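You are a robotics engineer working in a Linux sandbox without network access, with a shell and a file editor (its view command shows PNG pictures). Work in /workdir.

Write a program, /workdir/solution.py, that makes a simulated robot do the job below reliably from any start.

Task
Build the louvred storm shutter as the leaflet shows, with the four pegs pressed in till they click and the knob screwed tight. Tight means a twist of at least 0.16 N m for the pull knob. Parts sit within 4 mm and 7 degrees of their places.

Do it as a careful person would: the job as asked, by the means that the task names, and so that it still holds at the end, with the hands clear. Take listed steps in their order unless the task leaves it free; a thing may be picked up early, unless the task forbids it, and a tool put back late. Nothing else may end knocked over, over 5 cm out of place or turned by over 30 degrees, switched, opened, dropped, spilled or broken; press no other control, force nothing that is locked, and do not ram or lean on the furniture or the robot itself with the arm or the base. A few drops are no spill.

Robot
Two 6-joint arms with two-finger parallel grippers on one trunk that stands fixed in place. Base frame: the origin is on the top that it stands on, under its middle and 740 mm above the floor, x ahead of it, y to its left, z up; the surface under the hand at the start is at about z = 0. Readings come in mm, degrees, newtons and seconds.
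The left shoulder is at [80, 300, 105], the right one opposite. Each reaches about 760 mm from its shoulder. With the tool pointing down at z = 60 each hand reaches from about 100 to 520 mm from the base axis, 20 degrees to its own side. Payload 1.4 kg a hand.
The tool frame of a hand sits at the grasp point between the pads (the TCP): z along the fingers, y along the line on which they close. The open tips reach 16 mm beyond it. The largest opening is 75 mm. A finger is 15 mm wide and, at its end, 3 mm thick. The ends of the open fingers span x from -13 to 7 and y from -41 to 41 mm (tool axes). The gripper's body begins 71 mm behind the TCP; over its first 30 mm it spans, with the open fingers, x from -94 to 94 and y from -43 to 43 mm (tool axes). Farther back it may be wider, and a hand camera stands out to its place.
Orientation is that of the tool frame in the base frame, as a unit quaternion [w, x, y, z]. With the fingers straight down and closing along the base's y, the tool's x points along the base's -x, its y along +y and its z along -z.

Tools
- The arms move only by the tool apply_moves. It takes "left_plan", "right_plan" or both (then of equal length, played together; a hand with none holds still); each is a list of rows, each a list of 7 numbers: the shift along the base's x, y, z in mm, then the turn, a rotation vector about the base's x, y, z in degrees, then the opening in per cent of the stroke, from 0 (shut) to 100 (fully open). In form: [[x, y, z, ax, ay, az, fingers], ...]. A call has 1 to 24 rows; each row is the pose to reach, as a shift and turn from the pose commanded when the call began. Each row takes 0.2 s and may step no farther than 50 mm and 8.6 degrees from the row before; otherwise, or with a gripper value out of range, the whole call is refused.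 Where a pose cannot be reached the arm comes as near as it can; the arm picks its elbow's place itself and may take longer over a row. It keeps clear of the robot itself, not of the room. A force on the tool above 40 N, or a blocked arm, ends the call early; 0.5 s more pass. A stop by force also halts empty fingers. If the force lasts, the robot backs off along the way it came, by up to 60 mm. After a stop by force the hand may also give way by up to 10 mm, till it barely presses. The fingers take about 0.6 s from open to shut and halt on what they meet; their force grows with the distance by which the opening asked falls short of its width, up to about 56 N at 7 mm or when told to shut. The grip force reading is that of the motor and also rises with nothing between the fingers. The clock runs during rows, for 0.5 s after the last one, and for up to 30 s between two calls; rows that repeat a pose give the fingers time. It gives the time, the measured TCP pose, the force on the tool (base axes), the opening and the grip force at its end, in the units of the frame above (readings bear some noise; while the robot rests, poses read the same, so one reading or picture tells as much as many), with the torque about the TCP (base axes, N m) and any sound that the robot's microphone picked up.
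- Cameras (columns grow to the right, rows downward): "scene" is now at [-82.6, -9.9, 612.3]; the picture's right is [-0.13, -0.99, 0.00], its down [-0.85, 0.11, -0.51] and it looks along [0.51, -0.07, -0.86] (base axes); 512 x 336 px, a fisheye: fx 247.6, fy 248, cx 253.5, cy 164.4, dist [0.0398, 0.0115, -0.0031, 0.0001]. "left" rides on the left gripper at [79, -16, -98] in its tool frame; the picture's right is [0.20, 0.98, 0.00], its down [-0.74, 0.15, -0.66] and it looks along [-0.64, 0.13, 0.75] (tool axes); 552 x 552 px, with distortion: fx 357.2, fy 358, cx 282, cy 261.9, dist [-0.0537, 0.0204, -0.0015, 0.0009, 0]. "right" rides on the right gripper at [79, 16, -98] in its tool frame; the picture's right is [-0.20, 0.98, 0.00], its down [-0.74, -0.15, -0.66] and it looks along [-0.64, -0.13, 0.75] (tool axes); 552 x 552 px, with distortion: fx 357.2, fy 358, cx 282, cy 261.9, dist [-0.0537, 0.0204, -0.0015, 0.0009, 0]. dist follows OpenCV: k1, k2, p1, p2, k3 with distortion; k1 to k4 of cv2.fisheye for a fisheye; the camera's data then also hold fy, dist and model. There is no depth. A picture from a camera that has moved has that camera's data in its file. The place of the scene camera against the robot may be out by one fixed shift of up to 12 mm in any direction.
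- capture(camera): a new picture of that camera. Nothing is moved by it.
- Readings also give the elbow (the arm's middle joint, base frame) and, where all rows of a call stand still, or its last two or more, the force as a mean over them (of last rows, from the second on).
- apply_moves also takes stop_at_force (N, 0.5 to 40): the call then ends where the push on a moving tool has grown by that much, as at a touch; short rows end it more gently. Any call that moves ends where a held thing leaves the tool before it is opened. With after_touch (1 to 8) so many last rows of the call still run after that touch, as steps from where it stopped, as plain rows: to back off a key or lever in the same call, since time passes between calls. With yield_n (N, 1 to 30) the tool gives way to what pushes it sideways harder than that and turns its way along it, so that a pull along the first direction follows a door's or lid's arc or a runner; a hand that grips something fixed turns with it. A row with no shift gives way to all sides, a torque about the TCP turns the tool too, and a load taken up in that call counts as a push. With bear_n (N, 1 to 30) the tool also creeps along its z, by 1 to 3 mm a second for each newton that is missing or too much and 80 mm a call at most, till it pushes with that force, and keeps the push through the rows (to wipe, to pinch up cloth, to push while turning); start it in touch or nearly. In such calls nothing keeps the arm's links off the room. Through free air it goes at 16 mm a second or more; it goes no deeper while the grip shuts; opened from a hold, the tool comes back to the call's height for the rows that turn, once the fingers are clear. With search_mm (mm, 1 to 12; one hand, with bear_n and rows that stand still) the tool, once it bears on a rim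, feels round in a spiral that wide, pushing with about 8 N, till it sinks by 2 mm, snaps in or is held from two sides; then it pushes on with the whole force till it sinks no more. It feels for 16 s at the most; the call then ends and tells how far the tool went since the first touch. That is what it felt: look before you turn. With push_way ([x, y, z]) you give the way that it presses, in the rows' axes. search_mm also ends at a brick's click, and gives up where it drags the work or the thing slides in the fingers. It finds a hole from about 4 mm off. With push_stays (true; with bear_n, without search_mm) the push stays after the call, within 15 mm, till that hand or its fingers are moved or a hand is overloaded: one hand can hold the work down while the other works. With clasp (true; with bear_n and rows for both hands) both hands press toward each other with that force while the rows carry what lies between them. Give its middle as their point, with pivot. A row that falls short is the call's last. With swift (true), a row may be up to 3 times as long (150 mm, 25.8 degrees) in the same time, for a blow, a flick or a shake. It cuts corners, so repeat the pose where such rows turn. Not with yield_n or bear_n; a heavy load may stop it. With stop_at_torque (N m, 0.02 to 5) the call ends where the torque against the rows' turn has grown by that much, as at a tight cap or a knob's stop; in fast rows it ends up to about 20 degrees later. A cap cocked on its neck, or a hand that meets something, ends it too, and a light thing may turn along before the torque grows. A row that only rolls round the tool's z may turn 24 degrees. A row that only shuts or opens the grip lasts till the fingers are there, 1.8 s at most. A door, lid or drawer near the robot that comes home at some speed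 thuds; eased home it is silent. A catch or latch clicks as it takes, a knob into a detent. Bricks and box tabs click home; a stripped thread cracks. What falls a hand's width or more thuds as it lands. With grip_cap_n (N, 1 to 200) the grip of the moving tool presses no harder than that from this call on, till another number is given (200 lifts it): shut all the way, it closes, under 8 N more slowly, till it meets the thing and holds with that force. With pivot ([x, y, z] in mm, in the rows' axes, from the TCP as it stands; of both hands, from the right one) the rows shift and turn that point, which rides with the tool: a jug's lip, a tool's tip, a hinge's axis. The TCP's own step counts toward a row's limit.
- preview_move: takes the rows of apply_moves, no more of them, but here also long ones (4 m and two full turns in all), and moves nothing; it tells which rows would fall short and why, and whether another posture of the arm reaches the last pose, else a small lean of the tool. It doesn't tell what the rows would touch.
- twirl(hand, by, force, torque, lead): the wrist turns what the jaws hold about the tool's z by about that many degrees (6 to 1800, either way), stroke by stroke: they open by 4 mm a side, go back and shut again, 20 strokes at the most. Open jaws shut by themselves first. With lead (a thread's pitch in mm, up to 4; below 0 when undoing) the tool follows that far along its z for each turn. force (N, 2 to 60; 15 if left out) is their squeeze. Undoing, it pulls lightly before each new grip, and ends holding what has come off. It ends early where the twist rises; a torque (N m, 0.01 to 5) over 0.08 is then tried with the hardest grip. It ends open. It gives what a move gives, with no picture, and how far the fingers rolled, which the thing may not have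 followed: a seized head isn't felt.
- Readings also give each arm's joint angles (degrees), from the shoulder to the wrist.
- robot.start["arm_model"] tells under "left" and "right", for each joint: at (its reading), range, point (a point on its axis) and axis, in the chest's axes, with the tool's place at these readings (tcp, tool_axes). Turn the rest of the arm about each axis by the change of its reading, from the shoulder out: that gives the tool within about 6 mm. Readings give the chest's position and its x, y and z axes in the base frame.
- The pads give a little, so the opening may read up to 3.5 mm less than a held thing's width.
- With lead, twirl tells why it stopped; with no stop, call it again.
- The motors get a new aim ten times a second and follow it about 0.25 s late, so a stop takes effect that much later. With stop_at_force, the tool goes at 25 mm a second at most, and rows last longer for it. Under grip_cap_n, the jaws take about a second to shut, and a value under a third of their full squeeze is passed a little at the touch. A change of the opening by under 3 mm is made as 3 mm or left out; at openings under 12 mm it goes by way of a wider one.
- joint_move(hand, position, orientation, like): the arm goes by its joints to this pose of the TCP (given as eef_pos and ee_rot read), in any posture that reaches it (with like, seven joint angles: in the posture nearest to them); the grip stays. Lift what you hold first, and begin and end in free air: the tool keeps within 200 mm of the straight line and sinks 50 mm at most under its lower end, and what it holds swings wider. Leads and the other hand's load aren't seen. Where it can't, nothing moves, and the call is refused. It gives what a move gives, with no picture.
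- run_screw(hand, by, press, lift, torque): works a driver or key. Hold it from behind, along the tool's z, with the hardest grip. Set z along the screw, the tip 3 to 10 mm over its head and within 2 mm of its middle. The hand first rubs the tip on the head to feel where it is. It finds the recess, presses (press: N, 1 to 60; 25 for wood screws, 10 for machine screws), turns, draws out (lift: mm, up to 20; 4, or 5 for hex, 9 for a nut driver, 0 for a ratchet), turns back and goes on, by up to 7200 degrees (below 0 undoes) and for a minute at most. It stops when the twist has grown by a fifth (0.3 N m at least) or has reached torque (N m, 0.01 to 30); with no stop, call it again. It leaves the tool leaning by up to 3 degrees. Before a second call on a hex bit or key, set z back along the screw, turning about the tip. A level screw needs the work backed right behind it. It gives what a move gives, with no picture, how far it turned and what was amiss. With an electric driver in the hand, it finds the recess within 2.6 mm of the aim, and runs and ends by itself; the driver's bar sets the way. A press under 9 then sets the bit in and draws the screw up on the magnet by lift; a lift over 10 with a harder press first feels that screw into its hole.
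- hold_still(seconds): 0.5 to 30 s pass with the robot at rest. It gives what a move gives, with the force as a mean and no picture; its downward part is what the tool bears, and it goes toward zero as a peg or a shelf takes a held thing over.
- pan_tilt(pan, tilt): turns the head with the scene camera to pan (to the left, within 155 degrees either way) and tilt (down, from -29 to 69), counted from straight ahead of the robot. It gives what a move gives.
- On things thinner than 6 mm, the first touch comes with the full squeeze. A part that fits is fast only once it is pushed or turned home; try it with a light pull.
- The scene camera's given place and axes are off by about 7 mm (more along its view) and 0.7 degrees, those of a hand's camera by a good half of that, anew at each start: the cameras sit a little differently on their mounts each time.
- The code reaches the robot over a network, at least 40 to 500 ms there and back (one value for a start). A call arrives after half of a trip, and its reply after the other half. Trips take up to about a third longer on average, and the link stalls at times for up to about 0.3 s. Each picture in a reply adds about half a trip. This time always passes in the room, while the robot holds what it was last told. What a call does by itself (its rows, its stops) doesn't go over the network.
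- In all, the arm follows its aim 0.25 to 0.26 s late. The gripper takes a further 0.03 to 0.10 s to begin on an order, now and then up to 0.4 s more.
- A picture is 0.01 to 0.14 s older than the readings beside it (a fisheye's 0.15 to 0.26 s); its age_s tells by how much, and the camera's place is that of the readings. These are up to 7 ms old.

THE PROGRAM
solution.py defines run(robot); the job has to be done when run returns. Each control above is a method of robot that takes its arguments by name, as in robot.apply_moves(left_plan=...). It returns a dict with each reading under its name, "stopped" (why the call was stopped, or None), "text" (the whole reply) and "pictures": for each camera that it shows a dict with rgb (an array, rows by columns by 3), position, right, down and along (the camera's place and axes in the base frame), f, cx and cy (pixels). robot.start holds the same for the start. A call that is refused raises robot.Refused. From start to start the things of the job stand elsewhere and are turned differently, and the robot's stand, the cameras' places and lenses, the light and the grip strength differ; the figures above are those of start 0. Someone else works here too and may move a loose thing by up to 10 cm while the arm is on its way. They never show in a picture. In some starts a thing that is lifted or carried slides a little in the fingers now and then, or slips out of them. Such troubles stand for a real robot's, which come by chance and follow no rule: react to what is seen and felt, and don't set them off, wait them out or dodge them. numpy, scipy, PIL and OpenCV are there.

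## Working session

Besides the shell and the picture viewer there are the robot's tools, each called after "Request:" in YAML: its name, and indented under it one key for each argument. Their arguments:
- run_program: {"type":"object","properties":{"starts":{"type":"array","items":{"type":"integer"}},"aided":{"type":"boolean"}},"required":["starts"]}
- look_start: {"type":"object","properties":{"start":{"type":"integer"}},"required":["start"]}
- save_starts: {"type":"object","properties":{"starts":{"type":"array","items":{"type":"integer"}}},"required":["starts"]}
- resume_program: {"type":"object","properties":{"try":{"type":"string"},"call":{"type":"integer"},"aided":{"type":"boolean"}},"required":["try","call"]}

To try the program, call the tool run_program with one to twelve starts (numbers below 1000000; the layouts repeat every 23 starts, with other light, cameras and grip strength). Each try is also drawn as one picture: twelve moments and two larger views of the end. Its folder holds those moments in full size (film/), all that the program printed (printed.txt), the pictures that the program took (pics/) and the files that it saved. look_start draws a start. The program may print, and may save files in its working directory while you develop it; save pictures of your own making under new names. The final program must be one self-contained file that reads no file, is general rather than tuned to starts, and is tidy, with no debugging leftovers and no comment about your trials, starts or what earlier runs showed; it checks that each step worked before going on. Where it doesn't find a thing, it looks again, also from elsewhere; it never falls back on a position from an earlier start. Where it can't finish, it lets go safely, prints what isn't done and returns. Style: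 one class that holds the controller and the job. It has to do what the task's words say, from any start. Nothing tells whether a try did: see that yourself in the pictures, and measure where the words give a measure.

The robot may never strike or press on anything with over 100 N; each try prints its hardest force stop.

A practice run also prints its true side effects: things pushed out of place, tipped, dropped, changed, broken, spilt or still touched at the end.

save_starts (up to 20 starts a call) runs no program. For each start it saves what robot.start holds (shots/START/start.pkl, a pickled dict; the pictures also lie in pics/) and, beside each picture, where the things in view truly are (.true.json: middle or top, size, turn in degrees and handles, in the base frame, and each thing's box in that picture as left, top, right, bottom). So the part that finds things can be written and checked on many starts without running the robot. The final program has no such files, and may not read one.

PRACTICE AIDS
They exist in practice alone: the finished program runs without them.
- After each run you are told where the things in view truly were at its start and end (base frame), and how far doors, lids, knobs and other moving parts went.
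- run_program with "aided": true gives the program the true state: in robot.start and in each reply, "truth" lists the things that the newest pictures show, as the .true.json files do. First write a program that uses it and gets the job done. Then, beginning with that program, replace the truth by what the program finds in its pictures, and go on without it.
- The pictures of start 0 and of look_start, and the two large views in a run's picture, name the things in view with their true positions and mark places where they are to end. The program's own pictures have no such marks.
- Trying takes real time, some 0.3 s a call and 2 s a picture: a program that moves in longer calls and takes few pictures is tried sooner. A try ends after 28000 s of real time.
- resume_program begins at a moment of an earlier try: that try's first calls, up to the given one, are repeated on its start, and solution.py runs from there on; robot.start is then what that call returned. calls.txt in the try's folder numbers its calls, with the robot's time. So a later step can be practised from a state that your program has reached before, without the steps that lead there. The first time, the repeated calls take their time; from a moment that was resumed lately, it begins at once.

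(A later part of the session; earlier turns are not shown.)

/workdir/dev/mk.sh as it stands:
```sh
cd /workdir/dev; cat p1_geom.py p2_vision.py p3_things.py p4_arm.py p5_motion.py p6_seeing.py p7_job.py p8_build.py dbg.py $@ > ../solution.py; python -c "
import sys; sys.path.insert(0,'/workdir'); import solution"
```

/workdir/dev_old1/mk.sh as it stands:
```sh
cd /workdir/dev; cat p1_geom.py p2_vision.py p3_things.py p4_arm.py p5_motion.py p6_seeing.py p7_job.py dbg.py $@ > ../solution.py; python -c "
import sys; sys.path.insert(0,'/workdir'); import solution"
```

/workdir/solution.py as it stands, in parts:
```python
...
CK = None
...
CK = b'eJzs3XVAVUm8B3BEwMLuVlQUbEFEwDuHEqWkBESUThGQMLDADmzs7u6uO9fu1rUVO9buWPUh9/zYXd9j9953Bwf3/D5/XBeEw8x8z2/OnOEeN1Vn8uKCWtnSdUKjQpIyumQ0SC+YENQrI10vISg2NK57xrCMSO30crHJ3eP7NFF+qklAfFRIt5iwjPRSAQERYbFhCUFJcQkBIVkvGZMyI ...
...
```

```bash
cd /workdir/dev; cat p8_build.py; cat dbg.py
```

```text
    # ------------------------------------------------------------ seating the parts

    def sight(self, arm, strict=True):
        """Measures the load against the frame; gives whether the frame was made out."""
        picture = self.photograph(arm)
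        if not self.see_load(arm, picture) and strict:
            raise Setback(f"the {arm.hand} camera does not make out the {arm.load.shape.name} in the hand")
        return self.see_frame(arm, picture) is not None

    def line_up(self, arm, goal, tolerance):
        """Brings the load to the goal by eye; a fine approach follows a coarse one, which has to show the frame."""
        seen = tolerance < 2
        for count in range(6):
            seen |= self.sight(arm)
            corners = arm.load.shape.corners
            miss = np.linalg.norm(apply(arm.load.pose, corners) - apply(goal, corners), axis=1).max()
            print('  miss', round(miss, 1), gap(arm.load.pose, goal))
            self.settle(arm, goal @ inverse(arm.hold), min(max(tolerance / 2, 0.8), 2))
            if length(gap(arm.load.pose, goal)[:3]) > 10:
                break
            if seen and miss < tolerance + 0.4 * count:
                return
        raise Setback(f"the {arm.load.shape.name} does not line up")

    def lower(self, arm, goal, up, pace=0.25):
        """Takes the load to the goal, and gives by how much it stays short of it."""
        self.glide(arm, goal @ inverse(arm.hold), pace, free=False)
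        print('  lowered', gap(goal, arm.load.pose))
        return (arm.load.pose[:3, 3] - goal[:3, 3]) @ up

    def deepest(self, arm, home, up, opening, least):
        """How far short of home the load has to be let go, for the fingers to open freely."""
        room = self.room(arm)
        return next((short for short in np.arange(least, 20, 0.5)
                     if room.clearance(arm.joints(shift(up * short) @ home @ inverse(arm.hold)), opening) > 1), 20)

    def leave(self, arm, seat, opening):
        """Lets the load go in its seat."""
        seat.part = arm.load
        self.let_go(arm, opening)

    def gauge(self, arm, part, doubt):
        """Measures a part against the frame; gives whether it was made out."""
        picture = self.photograph(arm)
        self.see_frame(arm, picture)
        return self.measure(arm, picture, part, doubt) is not None

    def inspect(self, seat, arm=None):
        """Measures the part in the seat, if need be from other sides; one that is too far off counts as loose.

        A peg that is not to be made out is left for the fingers to find.
        """
        part, doubt = seat.part, SEATED[seat.kind][0]
        for view in range(4):
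            if view or arm is None:
                arm = self.face(part.bounds(), 200 if part.shape.round else 280) or arm or self.arms[0]
            if self.gauge(arm, part, spread(seat.home, *doubt) + part.doubt(2.5 * view + 0.1)):
                print('  seated', seat.misfit(part))
                if seat.holds(part):
                    return
                if view:
                    break
        else:
            if seat.kind is PEG and part.sure:
                return
            self.lose(part)
        seat.part, seat.done = None, False
        raise Setback(f"the {part.shape.name} is not in its seat")

    def insert_slat(self, arm, seat, goal):
        """Dips one end of the slat between the rails and draws it against its rail, so that the other end clears."""
        slat, up = arm.load, seat.up
        home = seat.home @ inverse(seat.pose) @ goal
        under = -home[:3, 1] * np.sign(home[2, 1])

        def staged(end, short, ahead, lean, sink):
            return nudged(home, np.append(short * up + ahead * end + sink * under, lean * cross(up, end)))

        ends = np.outer([1, -1], home[:3, 0] * np.sign(inverse(arm.hold)[0, 3]))
        end = min(ends, key=lambda end: self.ease(arm, staged(end, 72, -3, 5, 1) @ inverse(arm.hold)) - end @ ends[0] / 2)
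        self.travel(arm, arm.joints(staged(end, 72, -3, 5, 1) @ inverse(arm.hold)))
        for _ in range(3):
            self.line_up(arm, staged(end, 68, -3, 5, 1), 6)
            for stage in ((56, -3, 5, 1), (56, 5.5, 5, 1), (46, 4, 0, 1.5), (30, 0.5, 0, 0.5)):
                self.lower(arm, staged(end, *stage), up, 0.2)
            self.sight(arm, self.fussy)
            shorts = (apply(slat.pose @ inverse(home), home[:3, 3] + 98 * ends) - home[:3, 3]) @ up
            print('  now', gap(home, slat.pose), shorts)
            if shorts.max() < 39:
                break
            self.lower(arm, staged(end, 68, 0, 0, 0), up)
        else:
            raise Setback("the slat does not go into its slots")
        self.lower(arm, shift(up * self.deepest(arm, home, up, 12, 8)) @ home, up)
        self.leave(arm, seat, 14)
        slat.pose = home
        self.rise(arm, 50 * up)

    def lay_strip(self, arm, seat, goal):
        """Sets the strip's near end down, draws it against the end rail, and then lowers the far end."""
        strip, home = arm.load, seat.home @ inverse(seat.pose) @ goal
        near = home[:3, 0] * np.sign(inverse(arm.hold)[0, 3])
        inward = unit((self.frame.pose[:3, 3] - home[:3, 3]) * [1, 1, 0])
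        heel = shift(home[:3, 3] + 147 * near - 6 * Z)

        def staged(rise, ahead, aside, lean):
            return shift(rise * Z + ahead * near + aside * inward) @ heel @ turn(cross(Z, near) * lean) @ inverse(heel) @ home

        self.travel(arm, arm.joints(staged(40, -5, 3, 3) @ inverse(arm.hold)))
        for _ in range(3):
            self.line_up(arm, staged(18, -5, 3, 3), 3)
            for stage in ((1.5, -5, 3, 3), (1.5, 4, 2.5, 3), (2, 3.5, 2.5, -0.7), (2, 2, 0.3, -0.7)):
                self.lower(arm, staged(*stage), Z, 0.15)
            self.sight(arm, self.fussy)
            ends = apply(strip.pose @ inverse(home), heel[:3, 3] - np.outer([0, 294], near))
            print('  now', gap(home, strip.pose), ends[:, 2])
            if ends[:, 2].max() < RAIL_TOP - 2.3:
                break
            self.lower(arm, staged(18, 0, 3, 3), Z)
        else:
            raise Setback("the cover strip does not go down between the rails")
        self.leave(arm, seat, 28)
        strip.pose = home
        self.glide(arm, shift(45 * Z + 25 * near) @ arm.pose(), 0.5)

    def see_strip(self, arm, seat):
        """Measures the strip under a peg's seat; it lies loose, and a peg may drag it aside."""
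        strip, picture = seat.beneath[0].part, self.photograph(arm)
        self.see_frame(arm, picture)
        for loose, share in ((2, 0.7), (10, 0.75), (2, 0.55)):
            if self.measure(arm, picture, strip, spread(strip.pose, [0.8, 0.7 * loose, 0.2], [0.2, 0.05, 0.2 * loose]), share):
                break
        print('  offset', seat.offset())

    def pecks(self, arm):
        """Level shifts at which to try for a hole; most lie along the camera's view, where it judges worst."""
        across = arm.pose()[:3, 1] * [1, 1, 0]
        return PECKS @ [cross(across, Z), across]

    def find_hole(self, arm, home, short):
        """With the peg through the strip, feels for the frame's hole; if in doubt, it ends where that should be."""
        for peck in [*self.pecks(arm)[:7], 0 * Z]:
            self.settle(arm, shift(peck + Z * 16) @ home @ inverse(arm.hold), 0.8)
            self.lower(arm, shift(peck + Z * short) @ home, Z, 0.08)
            self.sight(arm, False)
            print('  in hole', short, gap(home, arm.load.pose))
            if arm.load.pose[2, 3] - home[2, 3] < max(PEG_STARTED, short + 1.5):
                return

    def start_peg(self, arm, seat, goal):
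        """Feeds the peg through the strip's hole, pecking round if need be, and stands it in the frame's."""
        peg, home = arm.load, seat.home @ inverse(seat.pose) @ goal
        self.travel(arm, arm.joints(shift(Z * 60) @ home @ inverse(arm.hold)))
        self.line_up(arm, shift(Z * 42) @ home, 8)
        self.clicked = False
        for peck in self.pecks(arm):
            self.see_strip(arm, seat)
            peck += seat.offset()
            self.line_up(arm, shift(peck + Z * 30) @ home, 1.2)
            stuck = self.lower(arm, shift(peck + Z * 15) @ home, Z, 0.08)
            if stuck < 4 or stuck < 8 and self.lower(arm, shift(peck + Z * 12) @ home, Z, 0.08) < 6:
                break
            self.lower(arm, shift(peck + Z * 28) @ home, Z)
        else:
            raise Setback("the peg does not find the strip's hole")
        self.find_hole(arm, home, self.deepest(arm, home, Z, 24, 8))
        self.leave(arm, seat, 28)
        peg.pose, below = shift(Z * 10) @ home, seat.beneath[0]
        below.part.pose = below.home
        self.glide(arm, shift(Z * 15) @ arm.pose() @ shift(-30 * Z), 0.4)

    def best_press(self, seat):
        """How best to press a peg: (arm, grasp, tool pose, by how much each joint is led for each newton)."""
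        options, least, best = [], math.inf, None
        for arm in self.arms:
            room = self.room(arm, [seat.part])
            for roll, grasp in itertools.product(ROLLS, PEG_PRESSES):
                T = seat.home @ roll @ grasp.pose
                effort = self.effort(arm, room, T, [35 * Z], 30)
                if effort < math.inf:
                    levers = np.degrees(carried(seat.home[:3, 3] - T[:3, 3]) @ jacobian(arm.hand, arm.joints(T)))[2]
                    give = np.degrees(-levers / 1000 / arm.STIFFNESS)
                    options.append((effort + 6 * np.abs(give[3:]).sum() + angle(T[:3, 2], -Z) / 10, arm, grasp, T, give))
        for effort, arm, grasp, T, give in sorted(options, key=lambda option: option[0]):
            if effort < least:
                effort += self.balks_at(arm, arm.joints(T) + np.outer([0, 15, 26], give), 16) @ [10, 4]
                if effort < least:
                    least, best = effort, (arm, grasp, T, give)
        if best is None:
            raise Setback("no hand can press the peg")
        print('  press with', best[0].hand, least, min(option[0] for option in options), angle(best[2][:3, 2], -Z), best[0].joints(best[2]))
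        return best

    def press_peg(self, seat):
        """Takes the peg's head from above and presses it straight down, harder and harder till it clicks."""
        arm, grasp, T, give = self.best_press(seat)
        peg, arm.opening = seat.part, 30
        self.travel(arm, arm.joints(shift(40 * Z) @ T))
        self.see_strip(arm, seat)
        if not seat.holds(peg):
            seat.part = None
            raise Setback("the peg stands beside the strip")
        self.gauge(arm, peg, spread(peg.pose, 1, 2))
        proud = seat.misfit(peg)[2]
        print('  proud', proud, gap(seat.home, peg.pose))
        self.glide(arm, shift(Z * proud) @ T)
        self.settle(arm, shift(Z * proud) @ T)
        self.close_on(arm, peg, grasp)
        print('  width', arm.width)
        if proud > PEG_STARTED:
            seat.part, home = None, pose_of(seat.home[:3, 3], peg.pose[:3, 0], Z)
            self.find_hole(arm, home, 8)
            seat.part, T = peg, home @ inverse(arm.hold)
        arm.load = None
        for newtons in range(4, 29, 3):
            height, clicked = gap(T, arm.pose())[2], self.clicked
            q, lead = arm.joints(shift(Z * (height - 1)) @ T), newtons * give
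            reply = self.sweep(arm, [q + arm.lag(q, np.sign(lead) * (np.abs(lead) > 0.1)) + lead], 0.2)
            print('  press', newtons, gap(T, arm.pose()), reply[arm.hand + '_wrist_force'])
            if clicked or gap(T, arm.pose())[2] < -7:
                break
        self.sweep(arm, [arm.q], 0.5)
        self.grip(arm, 30)
        self.glide(arm, shift(35 * Z) @ T, free=False)
        if not self.clicked and (self.fussy or proud > 1):
            arm.barred.append(arm.joints(T))
            raise Setback("the peg has not clicked")
        peg.pose = seat.home
        if self.gauge(arm, peg, spread(peg.pose, [1, 1, 3], 1)) and seat.misfit(peg)[2] > 3.5 and self.fussy:
            raise Setback("the peg stands proud")
        print('  seated', seat.misfit(peg))

    def stroke(self, arm, seat):
        """The longest run of tool poses, 5 degrees apart, by which the arm can turn the knob on its stud."""
        upright = pose_of(seat.home[:3, 3] + KNOB_GRIP * Z, arm_base(arm.hand) - seat.home[:3, 3], -Z)
        tools, room = upright @ fan(Z, range(-150, 151, 5)), self.room(arm, self.all_of(KNOB))
        free = [self.effort(arm, room, T, [6 * Z], 44) < math.inf for T in tools]
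        runs = [[n for n, _ in run] for usable, run in itertools.groupby(enumerate(free), lambda each: each[1]) if usable]
        tools = tools[max(runs, key=len, default=[])]
        ends = np.flatnonzero(self.ease(arm, shift(35 * Z) @ tools) < math.inf)
        return tools[ends[0]:ends[-1] + 1] if len(ends) else tools[:0]

    def roll(self, arm, tools, height, free=False):
        """Takes the tool through these poses, raised by the height; gives the torque then felt about the vertical."""
        reply = self.follow(arm, [arm.joints(shift(height * Z) @ T) for T in tools], free=free)
        return abs(reply[arm.hand + "_torque"][2])

    def start_knob(self, arm, seat, goal):
        """Sets the knob on its stud, turns it back to find the thread, and then gives it a first turn."""
        knob, tools = arm.load, self.stroke(arm, seat)
        if len(tools) < 10:
            raise Setback("the hand has no room to turn the knob")
        first = int(np.argmin(self.ease(arm, shift(35 * Z) @ tools) - tools[:, :3, 0] @ self.frame.pose[:3, 1]))
        home = pose_of(seat.home[:3, 3], (tools[first] @ arm.hold)[:3, 0], Z)
        self.make_way(arm, arm.joints(tools, rough=True))
        self.travel(arm, arm.joints(shift(Z * 35) @ home @ inverse(arm.hold)))
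        self.line_up(arm, shift(Z * 25) @ home, 8)
        self.line_up(arm, shift(Z * 14) @ home, 1.2)
        for peck in 1.2 * np.array([0 * X, 0 * X, X, -X, Y, -Y]):
            self.settle(arm, shift(peck + Z * 11) @ home @ inverse(arm.hold), 0.6)
            self.lower(arm, shift(peck + Z * 3) @ home, Z, 0.08)
            self.sight(arm, self.fussy)
            print('  on stud', gap(home, knob.pose))
            if knob.pose[2, 3] - home[2, 3] < 7.5:
                break
        else:
            raise Setback("the knob does not find its stud")
        turns = tools @ inverse(tools[first]) @ home @ inverse(arm.hold)
        self.roll(arm, turns[first::-1], 4)
        self.roll(arm, turns, 3.5)
        self.leave(arm, seat, 44)
        knob.pose = shift(Z * 5.5) @ home
        self.glide(arm, shift(Z * 25) @ arm.pose())

    def screw_knob(self, seat):
        """Runs the knob down with a light grip that slips at the end, then turns it firmly till it is tight."""
        knob = seat.part
        arm, tools = max(((arm, self.stroke(arm, seat)) for arm in self.arms), key=lambda option: len(option[1]))
        if len(tools) < 10:
            raise Setback("no hand has room to turn the knob")
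        arm.opening, before, friction, firm = 44, math.inf, 0.0, 0
        self.make_way(arm, arm.joints(tools, rough=True))
        self.travel(arm, arm.joints(shift(32 * Z) @ tools[0]))
        for _ in range(3600 // (5 * len(tools)) + 4):
            if not self.gauge(arm, knob, spread(seat.home, [0.3, 0.3, 1], 0.5)):
                raise Setback("the knob is not to be made out on its stud")
            height = seat.misfit(knob)[2]
            firm += firm > 0 or height < 2 and before - height < len(tools) / 180
            before = height
            self.settle(arm, shift(height * Z) @ tools[0], 2)
            self.grip(arm, 0, grip_cap_n=15 if not firm else 45 if firm < 3 else 200)
            for piece in np.array_split(np.arange(1, len(tools)), len(tools) // 3 if firm else 1):
                twist = self.roll(arm, tools[piece], height - 0.5) - friction
                print('  twist', round(height, 2), firm, round(twist, 2), friction)
                if firm and twist > TIGHT:
                    break
            self.grip(arm, 44)
            felt = self.roll(arm, tools[piece[-1]::-1], height, free=True)
            friction = friction if firm else felt
            if firm and twist > TIGHT:
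                self.rise(arm, 30 * Z)
                return
        raise Setback("the knob does not come tight")

    # ------------------------------------------------------------ the job

    def lay_out_seats(self):
        """The seats in the leaflet's order."""
        F, lean = self.frame.pose, turn(X * SLOT_LEAN)
        slats = [Seat(f"slat {n + 1}", SLAT, F @ shift([0, 102 - SLOT_PITCH * n, 23.9]) @ lean, (F @ lean)[:3, 2], 10, 62)
                 for n in range(SLAT.count)]
        strips = [Seat(f"cover strip {n + 1}", STRIP, F @ shift([x, 0, COMB_TOP + 6]) @ turn(Z * 90), Z, 5, 40, slats)
                  for n, x in enumerate((89.25, -89.25))]
        pegs = [Seat(f"peg {n + 1}", PEG, F @ shift(hole + 19.6 * Z), Z, 13, 45, [strips[n // 2]])
                for n, hole in enumerate(PEG_HOLES)]
        self.seats = [*slats, *strips, *pegs, Seat("knob", KNOB, F @ shift([0, 159, RAIL_TOP + 14.8]), Z, 5, 35)]

    def recover(self, afresh):
        """After a setback: notes a part that was lost, gets the hands out of harm's way and, if asked, empties them."""
        for arm in self.arms:
            if arm.load and arm.width < arm.grasp.width - 4.5:
                self.lose(arm.load)
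                arm.load = None
            with contextlib.suppress(Setback):
                if not arm.load and not arm.opening:
                    self.grip(arm, arm.width + 16)
            with contextlib.suppress(Setback):
                if arm.pose()[2, 3] < 100:
                    self.rise(arm, 50 * (Z if arm.load and arm.load.shape.round else steepest(arm.pose())))
            with contextlib.suppress(Setback):
                if arm.load and afresh:
                    self.set_aside(arm)

    def fill(self, seat):
        """Does one step of the leaflet, from whatever state an earlier attempt at it has left."""
        arm, idle = None, not any(arm.load for arm in self.arms)
        for below in seat.beneath:
            covered = any(above.part for above in self.seats if below in above.beneath)
            if not below.done or idle and self.attempt > 3 and not covered:
                self.fill(below)
        if idle and seat.part is None:
            if seat.kind is PEG:
                self.see_strip(self.face(seat.home[None, :3, 3], 200) or self.arms[0], seat)
            seat.part = next(filter(seat.holds, self.candidates(seat.kind)), None)
        if seat.part is None:
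            insert = {SLAT: self.insert_slat, STRIP: self.lay_strip, PEG: self.start_peg, KNOB: self.start_knob}[seat.kind]
            arm, goal = self.fetch(seat)
            insert(arm, seat, goal)
        self.inspect(seat, arm)
        if seat.kind is PEG:
            self.press_peg(seat)
        if seat.kind is KNOB:
            self.screw_knob(seat)
        seat.done = True

    def persist(self, step, *arguments, tries=12):
        for count in range(1, tries + 1):
            self.attempt, self.fussy = count, count < 5
            try:
                return step(*arguments)
            except Setback as setback:
                print('SETBACK', setback)
                self.recover(afresh=count % 3 == 0)
                if count == tries:
                    raise

    def prepare(self):
        for arm in self.arms:
            self.reset_aim(arm)
        self.persist(self.survey)
        self.lay_out_seats()
        for arm in self.arms:
            self.persist(self.calibrate, arm)

    def build(self):
        try:
            self.prepare()
            for last, seat in zip(self.seats[:1] + self.seats, self.seats):
                if seat.kind is not last.kind:
                    self.persist(self.survey)
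                if not seat.done:
                    self.persist(self.fill, seat)
            print("The shutter is built.")
        except Setback as setback:
            print(f"Not done, as {setback}:", ", ".join(seat.name for seat in self.seats if not seat.done) or "all steps")
        for arm in self.arms:
            with contextlib.suppress(Setback):
                self.persist(self.travel, arm, RAISED, tries=3)


# ======== development only
import pickle, time, traceback, os
np.set_printoptions(precision=2, suppress=True, linewidth=170)
_print = print; LOG = []
def print(*a): LOG.append(' '.join(map(str, a)))
import io, base64, zlib
class Counted:
    def __init__(s, robot, n=0): s.robot, s.calls, s.start, s.Refused = robot, n, robot.start, robot.Refused
    def __getattr__(s, name):
        f = getattr(s.robot, name)
        def call(**k): s.calls += 1; return f(**k)
        return call
def statics():
    d = {}
    for k, v in globals().items():
        if isinstance(v, Shape) or k in ('Arm', 'Thing', 'Seat', 'Place', 'Grasp'): d[k] = v
    return d
def dump(state):
    ids = {id(v): k for k, v in statics().items()}
    def conv(o):
        if id(o) in ids: return ('static', ids[id(o)])
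        if isinstance(o, (Arm, Thing, Place, Grasp)):
            if id(o) not in seen: seen[id(o)] = len(objs); objs.append(None); objs[seen[id(o)]] = (type(o).__name__, conv(o.__dict__))
            return ('obj', seen[id(o)])
        if isinstance(o, dict): return ('dict', [(conv(k), conv(v)) for k, v in o.items()])
        if isinstance(o, (list, tuple, set)): return (type(o).__name__, [conv(v) for v in o])
        return ('raw', o)
    seen, objs = {}, []; top = conv(state)
    return zlib.compress(pickle.dumps((top, objs)))
def undump(blob):
    top, objs = pickle.loads(zlib.decompress(blob)); S = statics(); made = [object.__new__(S[k]) for k, _ in objs]
    def conv(o):
        k, v = o
        return {'static': lambda: S[v], 'obj': lambda: made[v], 'dict': lambda: {conv(a): conv(b) for a, b in v}, 'raw': lambda: v,
                'list': lambda: [conv(a) for a in v], 'tuple': lambda: tuple(conv(a) for a in v), 'set': lambda: {conv(a) for a in v}}[k]()
    for m, (_, d) in zip(made, objs): m.__dict__.update(conv(d))
    return conv(top)
CK = None
class Dev(ShutterBuilder):
    def checkpoint(s, name):
        if not hasattr(s.robot, 'calls'): return
        state = {k: v for k, v in s.__dict__.items() if k not in ('robot', 'guard', 'grippers', 'outlooks', 'pic', 'last', 'seen')}
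        open(f'ck_{s.robot.calls}_{name.replace(" ", "")}.bin', 'wb').write(dump(state))
    def fill(s, seat):
        s.checkpoint(seat.name); print(seat.name, f't{s.t:.0f} call{s.robot.calls}'); super().fill(seat)
    def prepare(s):
        if not CK: super().prepare()
    def restore(s):
        s.__dict__.update(undump(base64.b64decode(CK))); s.robot.calls = CK_CALL; [x.__dict__.setdefault('shaky', False) for x in s.things]; [x.__dict__.setdefault('trail', []) for x in s.arms]; [setattr(x, 'done', x.part is not None) for x in s.seats if not hasattr(x, 'done')]; s.balances = {k: v for k, v in s.balances.items() if len(v) == 3}
        for n, x in enumerate(s.seats):
            if not hasattr(x, 'beneath'): x.beneath = s.seats[:7] if x.kind is STRIP else [s.seats[7 + (n - 9) // 2]] if x.kind is PEG else ()
    n = 0; t = 0; truth = {}; store = []; texts = []; moves = []
    def take_readings(s, reply):
        s.t = reply['t']; s.last = reply; s.texts.append(reply['text'])
        return super().take_readings(reply)
    def photograph(s, arm):
        s.flush()
        data = s.robot.capture(camera=arm.hand)
        s.seen = data.get('truth', [])
        data = data['pictures'][arm.hand]
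        p = Picture(data, arm.pose() @ arm.mount, s.balances.get(arm.hand)); s.balances[arm.hand] = p.balance
        s.n += 1; p.fits = []; p.tag = f'{s.n} {arm.hand[0]} t{s.t:.0f}'; s.pic = p
        s.store.append(dict(n=s.n, hand=arm.hand, data=data, pose=p.pose, balance=p.balance, width=arm.width, tool=arm.pose(), q=arm.q, meas=[]))
        return p
    def play(s, arm, aims, **o):
        q0 = arm.q
        try: return super().play(arm, aims, **o)
        finally:
            extra = [l for l in s.last['text'].split('\n') if not l.startswith(('t:', 'left_', 'right_', 'chest', 'head')) and 'joints allow' not in l and 'stops so far' not in l]
            s.moves.append(f"t{s.t:.1f} {arm.hand[0]} rows{len(aims)} q{arm.q.round(1)} lead{(aims[-1] - arm.q).round(1)} p{arm.pose()[:3, 3].round(1)} F{s.last[arm.hand + '_wrist_force']} w{arm.width} {' '.join(extra)}")
            if extra: print('   TEXT', s.t, extra)
    def flush(s):
        p = getattr(s, 'pic', None)
        if p is None: return
        im = np.clip(p.rgb[..., ::-1] * 1.2, 0, 255).astype(np.uint8).copy()
        for f in p.fits:
            if hasattr(f, 'marks'):
                for x, g in zip(f.marks[0], f.marks[2]):
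                    cv2.circle(im, tuple(np.round(np.clip(x, -999, 999) * 8).astype(int).tolist()), 8, (0, 255, 0) if g else (0, 0, 255), -1, cv2.LINE_AA, 3)
        if not p.fisheye: im = im[::-1, ::-1].copy()
        cv2.putText(im, p.tag, (5, 24), 0, .9, (0, 255, 255), 2)
        cv2.imwrite(f'd{s.n:03d}.jpg', im); s.pic = None
    def measure(s, arm, picture, thing, doubt, *aa, **kw):
        g = thing.pose.copy(); c0 = picture.pose.copy(); t0 = time.process_time(); real = picture.fit; fits = []
        def spy(*a, **k): fits.append(real(*a, **k)); return fits[-1]
        picture.fit = spy; f = super().measure(arm, picture, thing, doubt, *aa, **kw); del picture.fit
        b = f or max(fits, key=Fit.worth); picture.fits.append(b); name = name_of(thing.shape)
        s.store[-1]['meas'].append(dict(name=name, guess=g, doubt=doubt, cam=c0, fit=b.pose, ok=f is not None, count=b.count, share=b.share))
        print(f'   #{s.n} {arm.hand[0]} {name}{"*" if thing is arm.load else ""} {"ok" if f else "NO"} n{b.count} {b.share:.2f}/{b.ends:.1f} x{len(fits)} d', gap(g, b.pose).round(1), f'{time.process_time() - t0:.1f}s')
        return f
    def settle(s, arm, goal, *a, **k):
        t = s.t; e = gap(arm.pose(), goal); ok = super().settle(arm, goal, *a, **k)
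        if VERBOSE: print(f'   settle {arm.hand[0]} {ok} {s.t - t:.0f}s', e.round(1), '->', gap(arm.pose(), goal).round(1))
        return ok
    def route(s, arm, goal, room, *a):
        t0 = time.process_time(); p = super().route(arm, goal, room, *a)
        if VERBOSE or p is None: print(f'   route {arm.hand[0]} t{s.t:.0f}', goal.round(), None if p is None else len(p), f'{time.process_time() - t0:.1f}s')
        return p
    def balks(s, arm, path, opening):
        r = super().balks(arm, path, opening); s.nb = getattr(s, 'nb', 0) + 1
        if r.any(): print('   balks', arm.hand[0], r.astype(int), np.round(path[-1]))
        return r
    def overview(s):
        s.flush(); p = super().overview(); s.n += 1; p.fits = []; p.tag = f'{s.n} scene t{s.t:.0f}'; s.pic = p
        return p
    def survey(s):
        super().survey()
        print('  survey', [(name_of(t.shape), t.pose[:2, 3].round().tolist()) for t in s.things if t.shape in (FRAME, STRIP, PEG, KNOB, RACK, BLOCK, REST, LEAFLET)])
    def best_plan(s, parts, seat):
        t0 = time.process_time(); part, chain = super().best_plan(parts, seat)
        gs = seat.kind.grasps
        print('  plan', '>'.join('@' + str(c.pose[:2, 3].round()) if isinstance(c, Place) else c[0].hand[0].upper() + str(gs.index(c[1]) if c[1] in gs else 'h') for c in chain), f't{s.t:.0f} {time.process_time() - t0:.1f}s')
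        return part, chain
    def forget(s, part):
        print('  forget', part.shape.name, part.pose[:3, 3].round()); super().forget(part)
    def look_at(s, point, distance, target=None):
        print('  look_at', point.round(), target and target.shape.name); super().look_at(point, distance, target)
def name_of(shape): return getattr(shape, 'name', '?')
VERBOSE = False
def run(robot):
    if CK and 'left_joint angles' not in robot.start: robot.start = robot.hold_still(seconds=0.5)
    d = Dev(Counted(robot))
    if CK: d.restore()
    try: d.build()
    except Exception: print(traceback.format_exc()[-500:])
    d.flush(); print('END t', d.t); open('log.txt', 'w').write('\n'.join(LOG) + '\n'); _print('\n'.join(l for l in LOG if not l.startswith('  '))[-300:])
    open('moves.txt', 'w').write('\n'.join(d.moves)); open('texts.txt', 'w').write('\n\n'.join(d.texts))
    pickle.dump(d.store, open('store.pkl', 'wb'))
```

```bash
cd /workdir; ls runs | tail -5; grep -l Traceback runs/*/log.txt runs/*/*/log.txt 2>/dev/null | tail -20; cat dev/sm.py; cat dev/lg.sh; nproc
```

```text
045_start95
045_start98
045_start99
046_start103
047_start99
runs/015_start13/log.txt
runs/018_start16/log.txt
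runs/019_start16/log.txt
runs/021_start16/log.txt
# sm.py RUN : one line per try with seats and setbacks
import sys,glob,re
for d in sorted(glob.glob(f'/workdir/runs/*{sys.argv[1]}*')):
    o=[]; last=None
    for i,l in enumerate(open(d+'/log.txt'),1):
        m=re.match(r'(slat|cover strip|peg|knob) ?(\d?) t(\d+)',l)
        if m: cur=m[1].split()[-1][:3]+m[2]; t=m[3]
        elif l.startswith('SETBACK'):
            txt=l[8:].strip().replace('the ','').replace('camera does not make out','cam no').replace('cover ',''); tag=cur if 'cur' in dir() else 'prep'
            o.append(f'{tag if tag!=last else ""}[{i}] {txt}'); last=tag
        elif l.startswith(('END','Not done','The shutter','Traceback','Error')): o.append(l.strip())
    if 'cur' in dir(): del cur
    print(d.split('/')[-1],'; '.join(o))
# lg.sh RUN from to : compact log
d=$(ls -d /workdir/runs/*$1 2>/dev/null | head -1); [ -z "$d" ] && d=$(ls -d /workdir/runs/*$1* | head -1)
cut -c1-${4:-130} $d/log.txt | sed -n "$2,$3p" | grep -v 'frame ok' | grep -v balks | grep -v "\['stops so far" | sed 's/  */ /g; s/\[ /[/g; s/ [0-9.]*s$//; s/cover //'
2
```

```bash
cd /workdir/dev; sh mk.sh; grep -c "^CK" ../solution.py; grep -n "^CK" ../solution.py | cut -c1-60
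```

```text
1
2246:CK = None
```

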